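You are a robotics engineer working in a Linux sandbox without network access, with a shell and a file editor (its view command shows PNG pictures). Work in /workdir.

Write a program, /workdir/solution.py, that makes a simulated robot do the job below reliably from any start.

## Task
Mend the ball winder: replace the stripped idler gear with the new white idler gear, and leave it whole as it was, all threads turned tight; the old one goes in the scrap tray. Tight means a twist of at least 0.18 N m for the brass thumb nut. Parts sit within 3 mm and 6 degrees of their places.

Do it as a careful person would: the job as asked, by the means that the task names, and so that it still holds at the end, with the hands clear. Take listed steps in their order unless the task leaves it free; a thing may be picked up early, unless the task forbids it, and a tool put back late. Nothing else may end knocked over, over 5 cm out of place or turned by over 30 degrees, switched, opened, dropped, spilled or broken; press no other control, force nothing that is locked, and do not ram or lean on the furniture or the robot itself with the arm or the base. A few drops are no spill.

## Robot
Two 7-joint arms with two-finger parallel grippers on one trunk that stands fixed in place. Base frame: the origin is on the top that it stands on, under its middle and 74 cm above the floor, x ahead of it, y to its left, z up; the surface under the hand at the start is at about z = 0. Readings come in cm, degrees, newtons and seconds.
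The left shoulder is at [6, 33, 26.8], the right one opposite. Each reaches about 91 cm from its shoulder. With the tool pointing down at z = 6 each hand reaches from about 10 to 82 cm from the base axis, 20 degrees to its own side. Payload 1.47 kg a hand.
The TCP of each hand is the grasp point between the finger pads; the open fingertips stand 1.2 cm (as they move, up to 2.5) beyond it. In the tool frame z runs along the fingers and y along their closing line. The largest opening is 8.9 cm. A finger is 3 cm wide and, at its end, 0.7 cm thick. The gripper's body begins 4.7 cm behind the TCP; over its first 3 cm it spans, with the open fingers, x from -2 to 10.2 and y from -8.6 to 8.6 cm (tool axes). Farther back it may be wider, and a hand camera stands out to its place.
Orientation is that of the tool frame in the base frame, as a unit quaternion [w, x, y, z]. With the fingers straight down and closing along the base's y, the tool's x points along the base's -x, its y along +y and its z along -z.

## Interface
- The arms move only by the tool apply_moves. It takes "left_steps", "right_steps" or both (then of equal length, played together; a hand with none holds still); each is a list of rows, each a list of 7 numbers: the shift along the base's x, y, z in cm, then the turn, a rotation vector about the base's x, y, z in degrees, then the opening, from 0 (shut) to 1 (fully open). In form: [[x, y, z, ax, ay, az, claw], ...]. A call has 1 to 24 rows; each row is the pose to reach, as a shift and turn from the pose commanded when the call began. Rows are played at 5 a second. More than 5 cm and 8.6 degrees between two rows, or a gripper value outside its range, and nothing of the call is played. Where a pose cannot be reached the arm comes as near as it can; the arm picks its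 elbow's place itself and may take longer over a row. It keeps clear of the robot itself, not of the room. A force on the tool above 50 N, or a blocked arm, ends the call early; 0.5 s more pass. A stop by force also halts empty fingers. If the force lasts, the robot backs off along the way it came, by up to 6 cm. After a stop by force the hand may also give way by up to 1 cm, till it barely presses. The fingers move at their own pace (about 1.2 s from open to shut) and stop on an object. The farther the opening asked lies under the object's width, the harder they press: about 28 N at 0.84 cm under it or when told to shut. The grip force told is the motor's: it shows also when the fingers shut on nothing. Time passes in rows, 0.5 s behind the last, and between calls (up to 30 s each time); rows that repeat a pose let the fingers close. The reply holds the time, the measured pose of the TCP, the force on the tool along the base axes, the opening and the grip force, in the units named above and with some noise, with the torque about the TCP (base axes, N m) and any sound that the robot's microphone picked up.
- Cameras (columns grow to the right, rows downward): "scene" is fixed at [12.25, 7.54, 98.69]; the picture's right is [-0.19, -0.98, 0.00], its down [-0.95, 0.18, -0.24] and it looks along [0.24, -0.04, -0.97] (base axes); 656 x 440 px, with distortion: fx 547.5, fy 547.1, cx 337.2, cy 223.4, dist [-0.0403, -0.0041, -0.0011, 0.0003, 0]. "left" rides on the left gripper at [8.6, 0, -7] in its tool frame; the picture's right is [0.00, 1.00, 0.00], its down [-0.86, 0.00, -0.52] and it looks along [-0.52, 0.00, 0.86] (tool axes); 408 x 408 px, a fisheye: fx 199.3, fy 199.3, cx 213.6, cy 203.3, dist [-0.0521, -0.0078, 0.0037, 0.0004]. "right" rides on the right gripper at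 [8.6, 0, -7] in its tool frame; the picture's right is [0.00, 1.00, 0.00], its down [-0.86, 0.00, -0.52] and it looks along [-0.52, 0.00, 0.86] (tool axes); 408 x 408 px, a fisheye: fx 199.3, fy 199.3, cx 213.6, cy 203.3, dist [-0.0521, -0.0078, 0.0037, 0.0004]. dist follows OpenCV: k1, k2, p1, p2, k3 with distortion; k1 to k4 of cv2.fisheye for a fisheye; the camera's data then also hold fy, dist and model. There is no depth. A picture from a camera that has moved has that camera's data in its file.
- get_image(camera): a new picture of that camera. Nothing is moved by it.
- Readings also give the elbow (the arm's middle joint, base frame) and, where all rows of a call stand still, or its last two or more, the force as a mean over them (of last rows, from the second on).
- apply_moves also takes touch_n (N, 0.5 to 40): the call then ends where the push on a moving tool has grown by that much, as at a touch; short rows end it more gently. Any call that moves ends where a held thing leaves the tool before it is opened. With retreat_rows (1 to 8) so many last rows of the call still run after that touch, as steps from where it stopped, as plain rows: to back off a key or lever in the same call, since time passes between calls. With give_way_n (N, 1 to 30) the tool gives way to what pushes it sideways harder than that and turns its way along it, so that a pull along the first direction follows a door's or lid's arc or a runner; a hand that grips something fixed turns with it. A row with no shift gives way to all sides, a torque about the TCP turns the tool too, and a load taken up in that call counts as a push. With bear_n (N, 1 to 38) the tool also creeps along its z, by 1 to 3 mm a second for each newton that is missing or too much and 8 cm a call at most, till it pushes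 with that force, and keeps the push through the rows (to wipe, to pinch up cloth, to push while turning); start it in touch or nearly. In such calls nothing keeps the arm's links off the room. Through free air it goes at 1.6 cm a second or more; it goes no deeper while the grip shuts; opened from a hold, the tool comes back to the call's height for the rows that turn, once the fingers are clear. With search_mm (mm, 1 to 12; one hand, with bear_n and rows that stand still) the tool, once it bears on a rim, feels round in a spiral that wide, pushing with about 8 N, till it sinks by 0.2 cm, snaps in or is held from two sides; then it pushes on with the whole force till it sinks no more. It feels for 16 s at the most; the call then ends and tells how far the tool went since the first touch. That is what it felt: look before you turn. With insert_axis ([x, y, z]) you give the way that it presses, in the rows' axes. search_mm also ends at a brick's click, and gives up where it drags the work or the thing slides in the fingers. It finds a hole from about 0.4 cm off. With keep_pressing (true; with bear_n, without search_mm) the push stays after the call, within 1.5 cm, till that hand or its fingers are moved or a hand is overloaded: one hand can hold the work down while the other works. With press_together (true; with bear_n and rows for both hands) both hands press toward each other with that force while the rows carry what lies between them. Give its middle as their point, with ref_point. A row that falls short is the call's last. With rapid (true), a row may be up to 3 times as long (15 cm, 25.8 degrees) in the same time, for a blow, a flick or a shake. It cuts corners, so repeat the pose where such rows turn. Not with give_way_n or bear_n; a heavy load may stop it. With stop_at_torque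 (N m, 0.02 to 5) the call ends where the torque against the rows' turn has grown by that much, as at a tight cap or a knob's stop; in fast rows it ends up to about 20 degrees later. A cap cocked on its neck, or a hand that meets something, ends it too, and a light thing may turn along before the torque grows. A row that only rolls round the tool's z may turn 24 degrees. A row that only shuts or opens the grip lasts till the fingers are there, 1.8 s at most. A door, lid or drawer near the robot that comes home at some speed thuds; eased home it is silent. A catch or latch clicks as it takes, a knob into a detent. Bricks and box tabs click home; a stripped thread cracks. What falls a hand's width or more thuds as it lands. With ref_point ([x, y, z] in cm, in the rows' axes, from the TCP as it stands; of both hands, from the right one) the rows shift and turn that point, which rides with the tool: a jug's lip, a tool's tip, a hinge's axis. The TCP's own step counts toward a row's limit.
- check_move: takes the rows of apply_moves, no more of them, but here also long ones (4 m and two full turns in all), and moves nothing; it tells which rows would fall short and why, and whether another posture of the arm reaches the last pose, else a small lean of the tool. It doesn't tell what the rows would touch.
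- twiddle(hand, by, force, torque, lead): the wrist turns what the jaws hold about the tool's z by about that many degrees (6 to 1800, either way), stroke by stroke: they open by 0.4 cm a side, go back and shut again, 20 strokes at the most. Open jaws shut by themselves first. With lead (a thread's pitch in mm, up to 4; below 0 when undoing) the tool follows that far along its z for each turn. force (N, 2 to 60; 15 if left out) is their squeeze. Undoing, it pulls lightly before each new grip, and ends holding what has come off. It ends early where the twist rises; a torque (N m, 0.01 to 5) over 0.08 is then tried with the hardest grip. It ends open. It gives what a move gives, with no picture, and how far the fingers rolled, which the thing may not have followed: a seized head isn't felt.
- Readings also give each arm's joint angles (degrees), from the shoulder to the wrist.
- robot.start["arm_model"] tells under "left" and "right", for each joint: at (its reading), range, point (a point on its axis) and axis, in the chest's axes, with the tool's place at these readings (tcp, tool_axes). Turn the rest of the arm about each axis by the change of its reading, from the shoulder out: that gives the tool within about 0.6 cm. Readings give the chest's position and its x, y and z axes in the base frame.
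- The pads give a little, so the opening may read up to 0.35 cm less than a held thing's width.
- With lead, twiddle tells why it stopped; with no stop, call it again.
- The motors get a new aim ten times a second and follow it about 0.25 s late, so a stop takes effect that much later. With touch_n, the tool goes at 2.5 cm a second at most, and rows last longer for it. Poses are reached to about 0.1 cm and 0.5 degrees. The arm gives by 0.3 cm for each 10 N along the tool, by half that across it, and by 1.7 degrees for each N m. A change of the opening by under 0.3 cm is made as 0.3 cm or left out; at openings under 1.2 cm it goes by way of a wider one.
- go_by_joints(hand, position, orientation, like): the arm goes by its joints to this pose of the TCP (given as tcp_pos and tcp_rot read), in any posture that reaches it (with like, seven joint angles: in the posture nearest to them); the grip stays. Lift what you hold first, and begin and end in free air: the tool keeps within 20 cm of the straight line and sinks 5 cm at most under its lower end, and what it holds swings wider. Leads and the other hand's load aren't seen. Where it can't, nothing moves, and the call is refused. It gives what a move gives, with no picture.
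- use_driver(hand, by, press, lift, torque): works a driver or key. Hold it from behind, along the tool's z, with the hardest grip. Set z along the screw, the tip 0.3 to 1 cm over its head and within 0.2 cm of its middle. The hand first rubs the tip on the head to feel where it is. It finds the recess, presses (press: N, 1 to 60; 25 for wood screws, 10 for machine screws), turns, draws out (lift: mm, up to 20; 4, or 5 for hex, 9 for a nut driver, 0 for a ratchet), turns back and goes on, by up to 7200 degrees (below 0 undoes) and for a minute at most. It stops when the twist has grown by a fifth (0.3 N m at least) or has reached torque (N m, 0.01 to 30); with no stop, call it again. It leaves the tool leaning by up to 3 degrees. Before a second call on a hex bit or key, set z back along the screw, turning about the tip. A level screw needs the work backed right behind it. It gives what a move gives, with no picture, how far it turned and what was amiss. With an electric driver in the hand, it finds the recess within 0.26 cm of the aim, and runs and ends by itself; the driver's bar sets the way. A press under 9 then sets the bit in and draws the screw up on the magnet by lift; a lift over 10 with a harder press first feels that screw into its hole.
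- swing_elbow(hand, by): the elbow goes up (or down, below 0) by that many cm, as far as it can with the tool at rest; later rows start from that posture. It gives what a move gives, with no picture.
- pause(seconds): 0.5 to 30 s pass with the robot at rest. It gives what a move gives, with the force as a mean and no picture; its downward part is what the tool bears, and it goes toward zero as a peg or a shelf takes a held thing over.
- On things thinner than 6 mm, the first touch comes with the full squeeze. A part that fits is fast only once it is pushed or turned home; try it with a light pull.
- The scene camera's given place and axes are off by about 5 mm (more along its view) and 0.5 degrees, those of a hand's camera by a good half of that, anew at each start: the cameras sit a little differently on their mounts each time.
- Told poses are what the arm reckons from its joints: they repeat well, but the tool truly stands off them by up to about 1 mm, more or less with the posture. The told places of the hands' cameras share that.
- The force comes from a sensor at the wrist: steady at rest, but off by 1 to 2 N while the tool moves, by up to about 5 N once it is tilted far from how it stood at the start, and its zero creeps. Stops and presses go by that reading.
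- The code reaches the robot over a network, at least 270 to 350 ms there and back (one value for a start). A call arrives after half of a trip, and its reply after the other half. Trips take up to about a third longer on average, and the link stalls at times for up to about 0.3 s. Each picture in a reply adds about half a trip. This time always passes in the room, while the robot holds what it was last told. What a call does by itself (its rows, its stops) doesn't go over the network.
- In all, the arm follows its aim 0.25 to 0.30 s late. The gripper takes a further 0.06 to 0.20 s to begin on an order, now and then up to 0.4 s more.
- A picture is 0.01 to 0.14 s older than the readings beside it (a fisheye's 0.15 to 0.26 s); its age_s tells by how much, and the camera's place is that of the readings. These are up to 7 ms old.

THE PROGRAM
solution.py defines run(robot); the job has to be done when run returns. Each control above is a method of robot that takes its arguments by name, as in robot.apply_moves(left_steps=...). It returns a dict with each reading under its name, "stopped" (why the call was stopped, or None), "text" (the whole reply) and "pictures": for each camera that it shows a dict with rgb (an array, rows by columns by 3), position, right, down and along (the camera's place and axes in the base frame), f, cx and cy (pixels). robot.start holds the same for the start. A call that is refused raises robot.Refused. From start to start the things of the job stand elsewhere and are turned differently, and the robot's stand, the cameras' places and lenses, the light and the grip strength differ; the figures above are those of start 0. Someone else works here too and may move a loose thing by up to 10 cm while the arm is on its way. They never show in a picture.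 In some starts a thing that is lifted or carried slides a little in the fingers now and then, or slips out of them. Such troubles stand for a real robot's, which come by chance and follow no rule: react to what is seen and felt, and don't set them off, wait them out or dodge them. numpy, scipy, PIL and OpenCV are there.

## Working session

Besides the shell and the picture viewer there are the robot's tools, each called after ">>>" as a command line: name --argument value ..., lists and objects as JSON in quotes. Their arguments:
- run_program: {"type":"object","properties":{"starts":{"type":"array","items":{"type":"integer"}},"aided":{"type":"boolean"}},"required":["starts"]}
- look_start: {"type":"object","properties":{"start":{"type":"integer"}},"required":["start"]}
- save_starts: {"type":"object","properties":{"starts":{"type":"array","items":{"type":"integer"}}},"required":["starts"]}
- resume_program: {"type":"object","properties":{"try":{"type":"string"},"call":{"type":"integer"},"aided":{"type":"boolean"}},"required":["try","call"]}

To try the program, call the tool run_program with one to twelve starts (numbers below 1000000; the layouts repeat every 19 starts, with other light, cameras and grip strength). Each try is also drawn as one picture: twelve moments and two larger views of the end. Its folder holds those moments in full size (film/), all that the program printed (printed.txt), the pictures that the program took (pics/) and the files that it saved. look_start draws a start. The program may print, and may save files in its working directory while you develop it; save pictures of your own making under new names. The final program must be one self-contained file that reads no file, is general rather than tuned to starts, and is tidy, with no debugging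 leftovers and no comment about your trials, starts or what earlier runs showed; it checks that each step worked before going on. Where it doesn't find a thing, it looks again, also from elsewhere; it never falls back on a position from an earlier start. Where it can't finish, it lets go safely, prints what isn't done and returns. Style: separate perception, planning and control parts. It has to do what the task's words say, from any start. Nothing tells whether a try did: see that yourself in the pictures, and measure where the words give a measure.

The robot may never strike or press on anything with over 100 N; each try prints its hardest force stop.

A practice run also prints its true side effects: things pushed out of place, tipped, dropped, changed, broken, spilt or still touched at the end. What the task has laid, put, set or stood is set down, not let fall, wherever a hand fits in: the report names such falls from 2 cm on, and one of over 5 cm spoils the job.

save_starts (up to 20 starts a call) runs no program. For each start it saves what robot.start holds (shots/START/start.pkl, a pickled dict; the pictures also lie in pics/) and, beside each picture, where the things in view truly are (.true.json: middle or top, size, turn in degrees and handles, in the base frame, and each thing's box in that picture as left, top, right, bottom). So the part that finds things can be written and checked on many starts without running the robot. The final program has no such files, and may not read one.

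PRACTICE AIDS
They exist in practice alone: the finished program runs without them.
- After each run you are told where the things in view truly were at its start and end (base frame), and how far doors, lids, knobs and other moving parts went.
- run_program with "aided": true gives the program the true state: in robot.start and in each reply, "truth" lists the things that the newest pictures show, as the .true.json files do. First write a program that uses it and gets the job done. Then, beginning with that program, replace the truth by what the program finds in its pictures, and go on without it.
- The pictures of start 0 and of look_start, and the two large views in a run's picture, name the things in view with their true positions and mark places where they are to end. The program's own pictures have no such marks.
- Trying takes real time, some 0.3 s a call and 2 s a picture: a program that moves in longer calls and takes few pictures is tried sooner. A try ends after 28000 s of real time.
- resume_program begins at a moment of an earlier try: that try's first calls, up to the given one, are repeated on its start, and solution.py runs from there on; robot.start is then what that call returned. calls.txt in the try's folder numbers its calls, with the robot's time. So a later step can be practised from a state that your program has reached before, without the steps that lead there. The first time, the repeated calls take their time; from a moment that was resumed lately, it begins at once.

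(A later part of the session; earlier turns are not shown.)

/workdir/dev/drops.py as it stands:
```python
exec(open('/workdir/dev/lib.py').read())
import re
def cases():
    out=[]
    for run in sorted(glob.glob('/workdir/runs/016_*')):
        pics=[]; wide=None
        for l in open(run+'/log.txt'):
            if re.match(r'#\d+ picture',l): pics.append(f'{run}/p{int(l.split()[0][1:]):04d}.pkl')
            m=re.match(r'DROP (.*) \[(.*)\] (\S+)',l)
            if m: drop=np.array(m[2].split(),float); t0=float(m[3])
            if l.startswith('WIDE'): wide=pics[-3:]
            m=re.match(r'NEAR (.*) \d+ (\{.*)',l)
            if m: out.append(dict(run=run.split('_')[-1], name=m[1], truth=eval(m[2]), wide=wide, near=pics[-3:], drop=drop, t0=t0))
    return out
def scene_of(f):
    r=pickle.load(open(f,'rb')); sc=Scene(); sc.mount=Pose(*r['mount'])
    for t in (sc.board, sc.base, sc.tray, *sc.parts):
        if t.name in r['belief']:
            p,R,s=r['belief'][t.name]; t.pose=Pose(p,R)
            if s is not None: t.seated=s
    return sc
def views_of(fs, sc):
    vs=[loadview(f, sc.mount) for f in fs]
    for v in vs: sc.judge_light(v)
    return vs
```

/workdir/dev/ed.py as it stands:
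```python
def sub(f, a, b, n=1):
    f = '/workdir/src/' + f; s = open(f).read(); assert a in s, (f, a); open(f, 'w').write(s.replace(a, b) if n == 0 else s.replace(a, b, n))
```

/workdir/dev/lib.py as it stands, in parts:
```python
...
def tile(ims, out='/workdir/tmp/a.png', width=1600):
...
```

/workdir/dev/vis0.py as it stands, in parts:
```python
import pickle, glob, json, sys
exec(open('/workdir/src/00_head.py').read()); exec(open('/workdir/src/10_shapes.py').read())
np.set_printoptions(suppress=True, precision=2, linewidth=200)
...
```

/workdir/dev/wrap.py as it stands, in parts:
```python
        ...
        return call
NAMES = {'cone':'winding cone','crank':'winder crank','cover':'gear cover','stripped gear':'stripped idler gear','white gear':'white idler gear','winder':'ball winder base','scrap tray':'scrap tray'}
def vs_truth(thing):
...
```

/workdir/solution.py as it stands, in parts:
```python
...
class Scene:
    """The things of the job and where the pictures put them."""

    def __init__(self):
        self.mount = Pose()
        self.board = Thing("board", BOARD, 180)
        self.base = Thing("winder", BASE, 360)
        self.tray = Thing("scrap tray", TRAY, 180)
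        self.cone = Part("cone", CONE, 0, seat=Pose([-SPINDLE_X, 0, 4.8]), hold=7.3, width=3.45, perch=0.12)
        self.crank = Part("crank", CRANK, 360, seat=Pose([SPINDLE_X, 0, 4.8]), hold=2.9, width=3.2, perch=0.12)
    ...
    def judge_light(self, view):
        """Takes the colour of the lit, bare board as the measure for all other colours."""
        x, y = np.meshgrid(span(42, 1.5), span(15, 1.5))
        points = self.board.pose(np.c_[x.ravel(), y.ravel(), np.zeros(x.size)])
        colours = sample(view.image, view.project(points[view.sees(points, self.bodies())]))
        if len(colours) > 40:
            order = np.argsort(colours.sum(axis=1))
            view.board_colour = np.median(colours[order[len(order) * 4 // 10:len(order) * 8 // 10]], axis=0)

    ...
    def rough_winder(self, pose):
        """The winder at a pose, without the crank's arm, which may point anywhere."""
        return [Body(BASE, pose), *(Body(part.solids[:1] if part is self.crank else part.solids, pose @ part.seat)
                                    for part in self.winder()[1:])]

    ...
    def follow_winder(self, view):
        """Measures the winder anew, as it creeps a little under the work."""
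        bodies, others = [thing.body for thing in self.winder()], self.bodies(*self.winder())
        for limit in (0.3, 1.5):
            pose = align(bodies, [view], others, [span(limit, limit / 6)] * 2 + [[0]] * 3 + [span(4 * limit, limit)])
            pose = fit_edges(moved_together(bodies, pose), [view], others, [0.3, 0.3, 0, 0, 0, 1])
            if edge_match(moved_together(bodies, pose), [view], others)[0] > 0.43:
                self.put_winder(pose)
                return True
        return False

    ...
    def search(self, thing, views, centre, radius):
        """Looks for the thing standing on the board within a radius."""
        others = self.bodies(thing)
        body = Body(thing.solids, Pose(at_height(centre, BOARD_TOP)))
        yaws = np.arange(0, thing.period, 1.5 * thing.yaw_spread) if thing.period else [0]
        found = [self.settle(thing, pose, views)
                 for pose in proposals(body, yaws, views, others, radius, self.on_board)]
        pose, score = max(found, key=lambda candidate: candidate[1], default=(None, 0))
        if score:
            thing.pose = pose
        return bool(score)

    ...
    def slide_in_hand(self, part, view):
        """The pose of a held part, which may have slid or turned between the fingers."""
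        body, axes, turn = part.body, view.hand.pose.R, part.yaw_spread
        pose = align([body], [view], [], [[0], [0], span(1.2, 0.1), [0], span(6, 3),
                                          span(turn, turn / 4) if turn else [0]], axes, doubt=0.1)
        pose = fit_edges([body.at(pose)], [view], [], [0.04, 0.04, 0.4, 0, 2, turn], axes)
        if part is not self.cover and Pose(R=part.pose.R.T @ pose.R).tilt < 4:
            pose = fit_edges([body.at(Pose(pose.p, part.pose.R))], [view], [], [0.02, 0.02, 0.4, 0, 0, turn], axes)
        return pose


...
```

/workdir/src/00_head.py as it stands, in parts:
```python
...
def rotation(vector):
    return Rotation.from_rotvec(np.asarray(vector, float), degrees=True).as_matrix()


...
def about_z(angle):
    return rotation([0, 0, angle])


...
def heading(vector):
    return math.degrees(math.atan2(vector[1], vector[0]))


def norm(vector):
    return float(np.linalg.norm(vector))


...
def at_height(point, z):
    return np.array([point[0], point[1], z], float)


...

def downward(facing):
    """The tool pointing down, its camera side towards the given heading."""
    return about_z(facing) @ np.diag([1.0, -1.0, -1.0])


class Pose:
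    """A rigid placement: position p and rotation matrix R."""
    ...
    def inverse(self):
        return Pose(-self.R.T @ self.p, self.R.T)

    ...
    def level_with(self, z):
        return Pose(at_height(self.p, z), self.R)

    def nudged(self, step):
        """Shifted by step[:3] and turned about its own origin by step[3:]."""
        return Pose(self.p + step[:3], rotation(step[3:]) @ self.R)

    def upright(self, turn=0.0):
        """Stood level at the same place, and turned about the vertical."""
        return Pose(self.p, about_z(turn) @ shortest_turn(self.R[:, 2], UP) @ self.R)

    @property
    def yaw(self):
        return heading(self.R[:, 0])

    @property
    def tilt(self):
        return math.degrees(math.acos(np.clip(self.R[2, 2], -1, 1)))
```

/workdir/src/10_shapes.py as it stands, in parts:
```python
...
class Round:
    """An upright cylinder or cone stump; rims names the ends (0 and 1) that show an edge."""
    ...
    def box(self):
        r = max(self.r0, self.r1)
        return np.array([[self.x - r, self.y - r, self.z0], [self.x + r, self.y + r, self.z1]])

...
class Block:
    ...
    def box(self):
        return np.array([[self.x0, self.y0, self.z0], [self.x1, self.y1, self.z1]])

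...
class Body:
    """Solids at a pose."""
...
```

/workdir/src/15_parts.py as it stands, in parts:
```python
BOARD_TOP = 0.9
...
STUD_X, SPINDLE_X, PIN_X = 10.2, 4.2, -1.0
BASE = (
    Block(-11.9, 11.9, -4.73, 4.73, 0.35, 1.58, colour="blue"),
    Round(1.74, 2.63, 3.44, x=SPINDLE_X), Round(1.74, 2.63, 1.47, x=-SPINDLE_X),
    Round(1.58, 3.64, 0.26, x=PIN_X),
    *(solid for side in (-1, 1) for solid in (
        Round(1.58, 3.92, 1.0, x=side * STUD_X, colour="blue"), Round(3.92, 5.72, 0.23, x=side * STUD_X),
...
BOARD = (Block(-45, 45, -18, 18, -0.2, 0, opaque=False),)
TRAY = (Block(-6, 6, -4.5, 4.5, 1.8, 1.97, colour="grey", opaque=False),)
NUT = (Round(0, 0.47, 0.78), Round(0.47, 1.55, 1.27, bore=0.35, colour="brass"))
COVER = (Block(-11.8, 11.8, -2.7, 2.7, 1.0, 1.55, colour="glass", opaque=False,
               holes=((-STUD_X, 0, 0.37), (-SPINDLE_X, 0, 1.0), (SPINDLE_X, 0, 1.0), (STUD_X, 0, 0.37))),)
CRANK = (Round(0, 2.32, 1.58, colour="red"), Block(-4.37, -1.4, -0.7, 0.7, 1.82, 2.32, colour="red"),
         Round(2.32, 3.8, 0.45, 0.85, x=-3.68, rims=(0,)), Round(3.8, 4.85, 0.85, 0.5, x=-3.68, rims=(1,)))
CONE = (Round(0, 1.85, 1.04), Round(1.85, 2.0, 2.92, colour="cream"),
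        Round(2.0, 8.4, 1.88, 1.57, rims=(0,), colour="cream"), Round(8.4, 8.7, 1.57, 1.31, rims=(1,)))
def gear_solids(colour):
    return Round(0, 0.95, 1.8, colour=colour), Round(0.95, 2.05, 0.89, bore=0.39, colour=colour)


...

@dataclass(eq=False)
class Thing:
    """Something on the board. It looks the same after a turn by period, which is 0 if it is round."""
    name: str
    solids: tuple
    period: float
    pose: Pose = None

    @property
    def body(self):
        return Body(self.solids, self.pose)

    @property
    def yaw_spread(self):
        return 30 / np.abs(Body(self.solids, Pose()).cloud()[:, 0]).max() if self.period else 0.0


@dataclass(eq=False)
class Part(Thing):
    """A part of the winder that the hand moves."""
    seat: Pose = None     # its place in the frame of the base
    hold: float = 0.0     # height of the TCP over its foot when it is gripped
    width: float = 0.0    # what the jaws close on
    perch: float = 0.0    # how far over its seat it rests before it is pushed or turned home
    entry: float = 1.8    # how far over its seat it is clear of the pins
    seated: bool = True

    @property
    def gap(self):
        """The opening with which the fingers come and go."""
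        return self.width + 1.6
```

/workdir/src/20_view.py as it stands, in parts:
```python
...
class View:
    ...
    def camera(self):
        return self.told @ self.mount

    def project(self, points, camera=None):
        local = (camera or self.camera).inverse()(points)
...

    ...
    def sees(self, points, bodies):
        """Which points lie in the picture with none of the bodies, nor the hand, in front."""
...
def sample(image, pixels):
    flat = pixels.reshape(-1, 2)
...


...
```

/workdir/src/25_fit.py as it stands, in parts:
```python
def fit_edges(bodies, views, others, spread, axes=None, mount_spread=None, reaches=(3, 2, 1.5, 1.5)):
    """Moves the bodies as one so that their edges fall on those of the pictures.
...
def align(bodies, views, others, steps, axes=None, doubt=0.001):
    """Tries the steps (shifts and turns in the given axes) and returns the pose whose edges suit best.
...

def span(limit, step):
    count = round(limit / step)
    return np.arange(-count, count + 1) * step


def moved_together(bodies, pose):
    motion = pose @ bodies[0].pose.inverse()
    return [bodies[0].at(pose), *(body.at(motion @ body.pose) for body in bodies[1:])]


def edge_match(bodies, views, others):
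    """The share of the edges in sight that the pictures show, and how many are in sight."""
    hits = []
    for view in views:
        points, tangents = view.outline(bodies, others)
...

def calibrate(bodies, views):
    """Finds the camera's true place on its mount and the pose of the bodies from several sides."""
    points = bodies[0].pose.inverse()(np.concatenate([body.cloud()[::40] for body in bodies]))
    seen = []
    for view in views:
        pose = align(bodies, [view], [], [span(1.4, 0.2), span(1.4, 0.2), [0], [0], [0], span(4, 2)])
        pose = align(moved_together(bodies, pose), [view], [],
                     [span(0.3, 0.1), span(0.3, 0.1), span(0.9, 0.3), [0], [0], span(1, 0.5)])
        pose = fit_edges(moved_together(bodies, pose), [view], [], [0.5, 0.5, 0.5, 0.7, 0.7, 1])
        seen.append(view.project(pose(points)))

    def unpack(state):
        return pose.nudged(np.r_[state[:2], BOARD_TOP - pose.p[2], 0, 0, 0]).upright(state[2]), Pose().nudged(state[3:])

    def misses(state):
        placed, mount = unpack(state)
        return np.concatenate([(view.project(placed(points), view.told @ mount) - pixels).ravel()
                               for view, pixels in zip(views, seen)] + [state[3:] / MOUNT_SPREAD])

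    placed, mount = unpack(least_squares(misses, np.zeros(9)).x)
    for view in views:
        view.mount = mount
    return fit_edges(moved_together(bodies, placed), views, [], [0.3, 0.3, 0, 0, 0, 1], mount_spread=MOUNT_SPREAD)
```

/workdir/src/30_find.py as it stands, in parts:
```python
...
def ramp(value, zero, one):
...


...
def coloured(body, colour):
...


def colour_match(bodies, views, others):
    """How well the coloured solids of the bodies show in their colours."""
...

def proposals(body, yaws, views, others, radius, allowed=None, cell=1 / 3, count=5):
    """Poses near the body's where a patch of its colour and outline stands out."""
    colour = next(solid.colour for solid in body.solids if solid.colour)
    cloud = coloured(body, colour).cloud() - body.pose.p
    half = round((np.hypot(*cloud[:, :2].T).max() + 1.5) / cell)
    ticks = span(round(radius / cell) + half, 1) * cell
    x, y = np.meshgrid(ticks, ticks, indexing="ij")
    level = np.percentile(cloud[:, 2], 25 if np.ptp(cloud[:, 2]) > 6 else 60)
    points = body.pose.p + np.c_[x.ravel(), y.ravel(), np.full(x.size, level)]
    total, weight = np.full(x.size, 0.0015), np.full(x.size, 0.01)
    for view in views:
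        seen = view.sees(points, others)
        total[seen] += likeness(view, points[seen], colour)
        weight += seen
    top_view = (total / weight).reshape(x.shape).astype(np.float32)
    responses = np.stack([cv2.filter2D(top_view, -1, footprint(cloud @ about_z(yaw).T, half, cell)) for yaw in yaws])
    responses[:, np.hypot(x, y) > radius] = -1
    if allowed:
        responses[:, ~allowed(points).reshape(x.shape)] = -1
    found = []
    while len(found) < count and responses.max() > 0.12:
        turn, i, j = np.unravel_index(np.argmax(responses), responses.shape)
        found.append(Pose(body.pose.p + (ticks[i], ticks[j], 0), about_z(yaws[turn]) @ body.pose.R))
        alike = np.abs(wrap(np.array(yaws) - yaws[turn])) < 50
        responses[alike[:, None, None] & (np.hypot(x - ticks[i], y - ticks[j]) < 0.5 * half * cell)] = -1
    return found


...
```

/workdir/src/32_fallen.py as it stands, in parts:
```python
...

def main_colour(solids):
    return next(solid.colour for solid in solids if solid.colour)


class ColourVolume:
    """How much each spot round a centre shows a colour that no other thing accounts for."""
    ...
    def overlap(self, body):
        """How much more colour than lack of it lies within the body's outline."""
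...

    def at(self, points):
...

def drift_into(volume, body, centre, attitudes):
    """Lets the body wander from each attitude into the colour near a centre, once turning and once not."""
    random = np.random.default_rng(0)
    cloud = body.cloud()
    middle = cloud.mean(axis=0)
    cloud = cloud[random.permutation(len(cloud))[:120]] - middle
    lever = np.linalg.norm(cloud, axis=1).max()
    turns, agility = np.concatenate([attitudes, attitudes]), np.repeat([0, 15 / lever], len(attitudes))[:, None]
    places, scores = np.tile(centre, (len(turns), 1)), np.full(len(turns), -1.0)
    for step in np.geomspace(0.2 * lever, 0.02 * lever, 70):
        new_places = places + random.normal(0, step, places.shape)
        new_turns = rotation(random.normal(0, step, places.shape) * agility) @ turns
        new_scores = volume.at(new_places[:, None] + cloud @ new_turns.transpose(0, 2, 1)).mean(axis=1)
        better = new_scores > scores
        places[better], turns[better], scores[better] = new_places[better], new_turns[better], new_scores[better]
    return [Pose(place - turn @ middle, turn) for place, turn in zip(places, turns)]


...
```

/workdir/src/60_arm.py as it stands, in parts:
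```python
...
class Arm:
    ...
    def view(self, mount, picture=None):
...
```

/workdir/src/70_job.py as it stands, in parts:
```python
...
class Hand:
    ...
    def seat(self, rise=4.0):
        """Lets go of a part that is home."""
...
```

```bash
cd /workdir && cp -r src tmp/src_v1 && python3 - <<'E'
exec(open('dev/ed.py').read())
# ---- geometry and parts
sub('00_head.py', '''def downward(facing):
    """The tool pointing down, its camera side towards the given heading."""
    return about_z(facing) @ np.diag([1.0, -1.0, -1.0])
''', '''def span(limit, step):
    count = round(limit / step)
    return np.arange(-count, count + 1) * step


def outwards(limit, step):
    """The values of a span, the smallest first."""
    return sorted(span(limit, step), key=abs)


def downward(facing, lean=0.0):
    """The tool pointing down with its camera side towards a heading; lean swings the fingertips that way."""
    return about_z(facing) @ np.diag([1.0, -1.0, -1.0]) @ rotation([0, lean, 0])
''')
sub('00_head.py', '''    @property
    def tilt(self):
        return math.degrees(math.acos(np.clip(self.R[2, 2], -1, 1)))
''', '''    @property
    def tilt(self):
        return math.degrees(math.acos(np.clip(self.R[2, 2], -1, 1)))

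    @property
    def facing(self):
        """Of a tool: the heading of its camera side."""
        return heading(self.R[:, 1]) + 90
''')
sub('25_fit.py', '''def span(limit, step):
    count = round(limit / step)
    return np.arange(-count, count + 1) * step


''', '')
sub('15_parts.py', 'NUT = (Round(0, 0.47, 0.78), Round', 'NUT = (Round(0, 0.47, 0.78, bore=0.35, colour="brass"), Round')
sub('15_parts.py', 'return Round(0, 0.95, 1.8, colour=colour), Round', 'return Round(0, 0.95, 1.8, bore=0.39, colour=colour), Round')
s = open('src/15_parts.py').read()
s = s[:s.index('@dataclass(eq=False)\nclass Thing')] + '''@dataclass(eq=False)
class Thing:
    """Something on the board. It looks the same after a turn by period, which is 0 if it is round."""
    name: str
    solids: tuple
    period: float
    pose: Pose = None
    lost: bool = False

    @property
    def body(self):
        return Body(self.solids, self.pose)

    @property
    def shape(self):
        return Body(self.solids, Pose())

    @property
    def colour(self):
        return next(solid.colour for solid in self.solids if solid.colour)

    @property
    def yaw_spread(self):
        return 30 / np.abs(self.shape.cloud()[:, 0]).max() if self.period else 0.0


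@dataclass(eq=False)
class Part(Thing):
    """A part of the winder that the hand moves."""
    seat: Pose = None     # its place in the frame of the base
    hold: float = 0.0     # height of the TCP over its foot in the plain grip from above
    width: float = 0.0    # what the jaws close on
    waist: float = 0.0    # height over its foot at which a slanted grip takes it
    steady: float = 4.0   # the tilt from which it falls back onto its foot
    perch: float = 0.0    # how far over its seat it rests before it is pushed or turned home
    entry: float = 1.8    # how far over its seat it is clear of the pins
    seated: bool = True

    @property
    def gap(self):
        """The opening with which the fingers come and go."""
        return self.width + 1.6


def winder_parts():
    """The cone, the crank, both nuts, the cover, the stripped gear and the white one."""
    gear = dict(period=0, seat=Pose([PIN_X, 0, 1.7]), hold=2.65, width=3.45, waist=0.5, steady=45, entry=2.5)
    nut = dict(solids=NUT, period=0, hold=2.75, width=2.5, waist=1.0, steady=20, perch=0.54)
    return [
        Part("cone", CONE, 0, seat=Pose([-SPINDLE_X, 0, 4.8]), hold=7.3, width=3.45, waist=5.4, perch=0.12),
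        Part("crank", CRANK, 360, seat=Pose([SPINDLE_X, 0, 4.8]), hold=2.9, width=3.2, waist=1.3, perch=0.12),
        Part("nut by the crank", seat=Pose([STUD_X, 0, 4.5]), **nut),
        Part("nut by the cone", seat=Pose([-STUD_X, 0, 4.5]), **nut),
        Part("cover", COVER, 180, seat=Pose([0, 0, 2.9]), hold=2.45, width=5.4, waist=1.0, steady=40, entry=2.7),
        Part("stripped gear", gear_solids("brass"), **gear),
        Part("white gear", gear_solids("white"), seated=False, **gear),
    ]


'''
open('src/15_parts.py', 'w').write(s)
sub('30_find.py', '''def proposals(body, yaws, views, others, radius, allowed=None, cell=1 / 3, count=5):
    """Poses near the body's where a patch of its colour and outline stands out."""
    colour = next(solid.colour for solid in body.solids if solid.colour)
''', '''def proposals(thing, pose, yaws, views, others, radius, cell=1 / 3, count=5):
    """Poses round the given one where a patch of the thing's colour and outline stands out."""
    body, colour = thing.shape.at(pose), thing.colour
''')
sub('30_find.py', '''    if allowed:
        responses[:, ~allowed(points).reshape(x.shape)] = -1
''', '''    responses[:, ~allowed(points).reshape(x.shape)] = -1
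''')
sub('30_find.py', 'others, radius, cell=1 / 3', 'others, radius, allowed, cell=1 / 3')
sub('25_fit.py', 'def calibrate(bodies, views):', 'def calibrate(bodies, views, others):')
s = open('src/25_fit.py').read()
a = s.index('def calibrate(')
s = s[:a] + s[a:].replace('[view], [],', '[view], others,').replace('views, [], [0.3, 0.3, 0, 0, 0, 1], mount_spread', 'views, others, [0.3, 0.3, 0, 0, 0, 1], mount_spread')
open('src/25_fit.py', 'w').write(s)

s = open('src/32_fallen.py').read()
s = s.replace('''def main_colour(solids):
    return next(solid.colour for solid in solids if solid.colour)


''', '')
s = s[:s.index('def drift_into(')] + '''def attitudes(thing):
    """Rotations spread over the ways in which the thing may have come to lie."""
    if thing.solids is COVER:
        return [thing.pose.upright(turn).R @ rotation([0, pitch, 0]) @ rotation([roll, 0, 0])
                for turn in span(40, 8) for pitch in span(10, 10) for roll in span(90, 30)]
    found = []
    for tilt in range(0, 181, 30):
        count = max(1, round(12 * math.sin(math.radians(tilt))))
        found += [about_z(360 * k / count) @ rotation([0, tilt, 0]) @ about_z(spin)
                  for k in range(count) for spin in range(0, thing.period or 1, 24)]
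    return found


def drift_into(volume, body, centre, starts):
    """Lets the body wander from each attitude into the colour near a centre, once turning and once not."""
    random = np.random.default_rng(0)
    cloud = body.cloud()
    middle = cloud.mean(axis=0)
    cloud = cloud[random.permutation(len(cloud))[:120]] - middle
    lever = np.linalg.norm(cloud, axis=1).max()
    turns, agility = np.concatenate([starts, starts]), np.repeat([0, 15 / lever], len(starts))[:, None]
    places, scores = np.tile(centre, (len(turns), 1)), np.full(len(turns), -1.0)
    for step in np.geomspace(0.2 * lever, 0.02 * lever, 70):
        new_places = places + random.normal(0, step, places.shape)
        new_turns = rotation(random.normal(0, step, places.shape) * agility) @ turns
        new_scores = volume.at(new_places[:, None] + cloud @ new_turns.transpose(0, 2, 1)).mean(axis=1)
        better = new_scores > scores
        places[better], turns[better], scores[better] = new_places[better], new_turns[better], new_scores[better]
    return [Pose(place - turn @ middle, turn) for place, turn in zip(places, turns)]


def likely_poses(thing, volume, centre, count=40):
    """The poses near a centre, each unlike the others, in which the thing's outline covers its colour best."""
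    body = coloured(thing.shape, thing.colour)
    poses = drift_into(volume, body, centre, attitudes(thing))
    axes, alike = [0, 2] if thing.period else [2], 0.9 / np.ptp(body.cloud(), axis=0).max()
    chosen = []
    for pose in sorted(poses, key=lambda pose: -volume.overlap(body.at(pose))):
        if len(chosen) < count and all(np.abs(pose.R - other.R)[:, axes].max() > alike for other in chosen):
            chosen.append(pose)
    return chosen


def fit_fallen(part, poses, views, others, floor):
    """Fits the part's edges from each of the poses and gives the pose that the pictures bear out best."""
    def refined(pose, reaches):
        spread = [0.5, 0.5, 0.5, 15, 15, 15 if part.period else 0]
        return fit_edges([part.shape.at(pose)], views, others, spread, pose.R, reaches=reaches)

    def worth(pose):
        body = part.shape.at(pose)
        share, count = edge_match([body], views, others)
        corners = pose(np.concatenate([solid.corners() for solid in part.solids]))
        sunk = np.max(floor(corners) - corners[:, 2])
        return (share - 0.4) * count * (0.3 + colour_match([body], views, others)) * ramp(sunk, 0.8, 0.2)

    best = sorted((refined(pose, (6, 4, 3)) for pose in poses), key=worth)[-6:]
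    if not part.period:
        best += [pose @ Pose([0, 0, 2 * part.waist], rotation([180, 0, 0])) for pose in best[-2:]]
    return max((refined(refined(pose, (4, 3, 2)), (2, 2, 1.5)) for pose in best), key=worth)


'''
open('src/32_fallen.py', 'w').write(s)
E
cat > src/35_scene.py <<'E'
# ----------------------------------------------------------------------------
# Perception: what stands where
# ----------------------------------------------------------------------------

GOOD_EDGES = 0.6
SURE_EDGES = 0.8
GOOD_COLOUR = 0.35
WINDER_EDGES = 0.43


class Scene:
    """The things of the job and where the pictures put them."""

    def __init__(self):
        self.board = Thing("board", BOARD, 180)
        self.base = Thing("winder", BASE, 360)
        self.tray = Thing("scrap tray", TRAY, 180)
        self.parts = winder_parts()
        self.cone, self.crank, *self.nuts, self.cover, self.old_gear, self.new_gear = self.parts

    def things(self, *without):
        return [thing for thing in (self.base, self.tray, *self.parts)
                if thing.pose is not None and not thing.lost and thing not in without]

    def bodies(self, *without):
        return [thing.body for thing in self.things(*without)]

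    def winder(self):
        return [self.base, *(part for part in self.parts if part.seated)]

    def seat_of(self, part):
        return self.base.pose @ part.seat

    def put_winder(self, pose):
        self.base.pose = pose
        for part in self.winder()[1:]:
            part.pose = self.seat_of(part)

    def on_board(self, points, margin=0.0):
        if self.board.pose is None:
            return np.ones(points.shape[:-1], bool)
        local = np.abs(self.board.pose.inverse()(points)[..., :2])
        return np.all(local < BOARD[0].box()[1, :2] - margin, axis=-1)

    def floor(self, points, margin=0.5):
        """The height of the board or of the table under the points."""
        return np.where(self.on_board(points, margin), BOARD_TOP, 0.0)

    def in_tray(self, part):
        return bool(np.all(np.abs(self.tray.pose.inverse()(part.pose.p)[:2]) < (4.4, 2.9)))

    def judge_light(self, view):
        """Takes the colour of the lit, bare board as the measure for all other colours."""
        if self.board.pose is None:
            return
        x, y = np.meshgrid(span(42, 1.5), span(15, 1.5))
        points = self.board.pose(np.c_[x.ravel(), y.ravel(), np.zeros(x.size)])
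        colours = sample(view.image, view.project(points[view.sees(points, self.bodies())]))
        if len(colours) > 40:
            order = np.argsort(colours.sum(axis=1))
            view.board_colour = np.median(colours[order[len(order) * 4 // 10:len(order) * 8 // 10]], axis=0)

    # The winder and the board

    def rough_winder(self, pose):
        """The winder at a pose, without the crank's arm, which may point anywhere."""
        return [Body(BASE, pose), *(Body(part.solids[:1] if part is self.crank else part.solids, pose @ part.seat)
                                    for part in self.winder()[1:])]

    def find_winder(self, views):
        """Finds the winder roughly: anywhere at first, and later near where it stood."""
        if self.board.pose is None:
            start, yaws, radius = Pose([35, 0, BOARD_TOP]), span(180, 6), 65
        else:
            start, yaws, radius = self.base.pose, span(42, 3), 18

        def score(pose):
            bodies = [body for body in self.rough_winder(pose) if body.solids not in (COVER, self.old_gear.solids)]
            return colour_match(bodies, views, [])

        best = max(proposals(self.base, start, yaws, views, [], radius, self.on_board, 0.6), key=score, default=None)
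        if best is None or score(best) < 0.48:
            return False
        self.put_winder(best)
        return True

    def survey(self, views):
        """Measures the winder, and the camera's place on its mount, in views from several sides."""
        others = self.bodies(*self.winder())
        pose = calibrate(self.rough_winder(self.base.pose), views, others)
        if edge_match(self.rough_winder(pose), views, others)[0] < 0.5:
            return False
        self.put_winder(pose)
        return True

    def measure_board(self, views):
        self.board.pose = align([Body(BOARD, self.base.pose)], views, self.bodies(),
                                [span(12, 0.4), span(9, 0.3), [0], [0], [0], [0]])

    def measure_crank(self, views):
        """Notes which way the crank points."""
        crank, others = self.crank, self.bodies(self.crank)
        pose = max((crank.pose.upright(turn) for turn in range(0, 360, 6)),
                   key=lambda turned: colour_match([Body(CRANK[1:2], turned)], views, others))
        pose = align([Body(CRANK, pose)], views, others, [[0]] * 5 + [span(12, 1.5)])
        pose = fit_edges([Body(CRANK, pose)], views, others, [0.05, 0.05, 0, 0, 0, 3])
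        crank.seat = crank.seat.upright(pose.yaw - crank.pose.yaw)
        self.put_winder(self.base.pose)

    def follow_winder(self, view, *without):
        """Measures the winder anew, as it creeps a little under the work."""
        bodies = [thing.body for thing in self.winder() if thing not in without]
        others = self.bodies(*(thing for thing in self.winder() if thing not in without))
        for limit in (0.3, 1.5):
            pose = align(bodies, [view], others, [span(limit, limit / 6)] * 2 + [[0]] * 3 + [span(4 * limit, limit)])
            pose = fit_edges(moved_together(bodies, pose), [view], others, [0.3, 0.3, 0, 0, 0, 1])
            if edge_match(moved_together(bodies, pose), [view], others)[0] > WINDER_EDGES:
                self.put_winder(pose)
                return True
        return False

    def sits_home(self, part, view):
        """Whether the picture shows the part on its seat and down at its height."""
        body, others = part.body, self.bodies(part)
        pose = align([body], [view], others, [[0], [0], np.arange(-0.3, 2.5, 0.1), [0], [0], [0]], doubt=0.1)
        pose = fit_edges([body.at(pose)], [view], others, [0.02, 0.02, 0.4, 0, 0, part.yaw_spread])
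        return abs(pose.p[2] - part.pose.p[2]) < 0.3 and edge_match([body.at(pose)], [view], others)[0] > WINDER_EDGES

    # Loose things that stand upright

    def rating(self, body, views, others, enough=GOOD_EDGES):
        """How well the pictures show the body; 0 if it is not there."""
        edges, count = edge_match([body], views, others)
        colour = colour_match([body], views, others)
        there = (count > 15 and edges > enough and colour > GOOD_COLOUR) or (count > 45 and edges > SURE_EDGES)
        return edges * min(1.0, 0.5 + colour) if there else 0.0

    def settle(self, thing, pose, view, enough=GOOD_EDGES):
        """Fits the standing thing near a pose. Gives the pose and its rating."""
        body, others, turn = thing.shape.at(pose), self.bodies(thing), thing.yaw_spread
        turns = span(1.5 * turn, turn / 4) if turn else [0]
        pose = align([body], [view], others, [span(0.8, 0.1)] * 2 + [[0]] * 3 + [turns], doubt=0.03)
        pose = fit_edges([body.at(pose)], [view], others, [0.3, 0.3, 0, 0, 0, turn])
        return pose, self.rating(body.at(pose), [view], others, enough)

    def confirm(self, thing, view):
        pose, rating = self.settle(thing, thing.pose, view)
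        if rating:
            thing.pose = pose
        return bool(rating)

    def search(self, thing, view, centre, radius, enough=GOOD_EDGES):
        """Looks for the thing standing on the board within a radius."""
        start = Pose(at_height(centre, BOARD_TOP), about_z(thing.pose.yaw if thing.pose else 0))
        yaws = span(thing.period / 2, 1.5 * thing.yaw_spread) if thing.period else [0]
        found = [self.settle(thing, pose, view, enough)
                 for pose in proposals(thing, start, yaws, [view], self.bodies(thing), radius, self.on_board)]
        pose, rating = max(found, key=lambda candidate: candidate[1], default=(None, 0))
        if rating:
            thing.pose, thing.lost = pose, False
        return bool(rating)

    def track(self, thing, view):
        """Measures a thing where it stood, or nearby, as someone may have moved it."""
        return self.confirm(thing, view) or self.search(thing, view, thing.pose.p, 13)

    def track_all(self, view, *without):
        for thing in self.things(*without, *self.winder()):
            near = norm(thing.pose.p - view.camera.p) < 30
            if near and view.sees(thing.body.cloud(), self.bodies(thing)).mean() > 0.7:
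                if not self.settle(thing, thing.pose, view, 0.5)[1]:
                    self.search(thing, view, thing.pose.p, 12)

    def pose_in_hand(self, part, view):
        """The pose of a held part, which may have slid or turned between the fingers."""
        body, axes, turn = part.body, view.hand.pose.R, part.yaw_spread
        turns = span(turn, turn / 4) if turn else [0]
        pose = align([body], [view], [], [[0], [0], span(1.2, 0.1), [0], span(6, 3), turns], axes, doubt=0.1)
        pose = fit_edges([body.at(pose)], [view], [], [0.04, 0.04, 0.4, 0, 2, turn], axes)
        if part is not self.cover and Pose(R=part.pose.R.T @ pose.R).tilt < 4:
            pose = fit_edges([body.at(Pose(pose.p, part.pose.R))], [view], [], [0.02, 0.02, 0.4, 0, 0, turn], axes)
        return pose

    # Parts that have fallen

    def patches(self, part, views, centre):
        """Places round a centre that show the part's colour, the likeliest first."""
        volume = ColourVolume(part.colour, views, self.bodies(part), centre, 20, 0.6)
        peaks = [(point, strength - 0.012 * norm((point - part.pose.p)[:2]))
                 for point, strength in volume.peaks(min(part.width, 3.5))]
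        return [point for point, _ in sorted(peaks, key=lambda peak: -peak[1])]

    def locate(self, part, patch, wide_views, near_views):
        """Fits the part, whichever way up it lies, to a patch of its colour."""
        others, radius = self.bodies(part), 20 if part is self.cover else 8
        volume = ColourVolume(part.colour, wide_views + near_views, others, patch, radius, radius / 32)
        pose = fit_fallen(part, likely_poses(part, volume, patch), near_views, others, self.floor)
        if not self.rating(part.shape.at(pose), near_views, others):
            return False
        if pose.tilt < 8 and abs(pose.p[2] - BOARD_TOP) < 0.3:
            pose = pose.upright().level_with(BOARD_TOP)
        part.pose, part.lost = pose, False
        return True


E
cat > dev/t2.py <<'E'
exec(open('/workdir/dev/drops.py').read())
from multiprocessing import Pool
MID={'con':[0,0,4.35],'cra':[-1.4,0,2.4],'cov':[0,0,.8],'nut':[0,0,.8],'whi':[0,0,1.05]}
def one(c):
    sc=scene_of(c['wide'][0]); part=next(p for p in sc.parts if p.name==rename(c['name']))
    W=views_of(c['wide'],sc); N=views_of(c['near'],sc); t0=time.time()
    for p in sc.parts: p.lost = p is part or (not p.seated and p.pose.p[2]<0.85)
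    tr=np.array(c['truth']['centre'])
    P=sc.patches(part,W,c['drop'])
    rank=next((i for i,p in enumerate(P) if norm(p-tr)<(9 if part is sc.cover else 3.5)),None)
    ok=sc.locate(part,P[rank] if rank is not None else tr,W,N); pose=part.pose; b=part.body; others=sc.bodies(part)
    e,n=edge_match([b],N,others)
    txt=f"{c['run'][5:]} {c['name'][:3]} r{rank} {ok} t={c['truth']['tilt']}/{pose.tilt:.0f} err={norm(pose(MID[c['name'][:3]])-tr):.2f} e={e:.2f} {time.time()-t0:.0f}s"
    good = ok and abs(pose.tilt-c['truth']['tilt'])<9 and rank==0
    return c['name'][:3], txt, good, (c, pose.p, pose.R)
C=[c for c in cases() if len(sys.argv)<2 or c['name'][:3] in sys.argv[1:]]
R=sorted(Pool(2).map(one,C,1),key=lambda r:r[0])
print(sum(r[2] for r in R), len(R)); [print(r[1]) for r in R if not r[2]]
if len(sys.argv)<2: pickle.dump([r[3] for r in R if r[2]], open('/workdir/tmp/fallen.pkl','wb'))
E
python3 - <<'E'
s=open('/workdir/dev/drops.py').read()
s=s.replace("if t.name in r['belief']:\n            p,R,s=r['belief'][t.name]","if t.name in B:\n            p,R,s=B[t.name]").replace("sc.mount=Pose(*r['mount'])","sc.mount=Pose(*r['mount']); B={rename(k):v for k,v in r['belief'].items()}").replace("def scene_of","def rename(n): return n.replace(' at the ',' by the ')\ndef scene_of")
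open('/workdir/dev/drops.py','w').write(s)
E
OMP_NUM_THREADS=1 python3 dev/t2.py
```

```text
39 42
4 cov r0 False t=32/1 err=4.69 e=0.15 9s
2 nut r1 True t=0/1 err=0.08 e=0.91 9s
9 nut r0 False t=180/4 err=6.44 e=0.16 11s
```

```bash
cd /workdir; ls; ls src dev tmp | head -100; wc -l src/*; cat dev/build.sh
```

```text
__pycache__
dev
pics
runs
shots
solution.py
src
start0
tmp
dev:
base.py
build.sh
dims.py
drops.py
e1.py
e10.py
e2.py
e3.py
e4.py
e5.py
e6.py
e7.py
e8.py
e9.py
e_drop.py
e_reach.py
ed.py
lib.py
sheet.py
t1.py
t2.py
t3.py
v1.py
v2.py
v3.py
v4.py
v5.py
v6.py
v7.py
v8.py
v9.py
vis0.py
wrap.py

src:
00_head.py
10_shapes.py
15_parts.py
20_view.py
25_fit.py
30_find.py
32_fallen.py
35_scene.py
50_plan.py
60_arm.py
70_job.py

tmp:
a.png
b.png
colours.pkl
dims.json
fallen.pkl
mount0.pkl
mounts.pkl
mounts2.pkl
sheet0.png
sheet12.png
sheet18.png
sheet6.png
src_v1
v.py
  124 src/00_head.py
  131 src/10_shapes.py
  103 src/15_parts.py
  119 src/20_view.py
  110 src/25_fit.py
   82 src/30_find.py
  103 src/32_fallen.py
  205 src/35_scene.py
  150 src/50_plan.py
   93 src/60_arm.py
  410 src/70_job.py
 1630 total
#!/bin/bash
cd /workdir
if [ "$1" = final ]; then cat src/*.py > solution.py; else cat src/*.py dev/wrap.py "$@" > solution.py; fi
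python3 -m py_compile solution.py && wc -l solution.py
```

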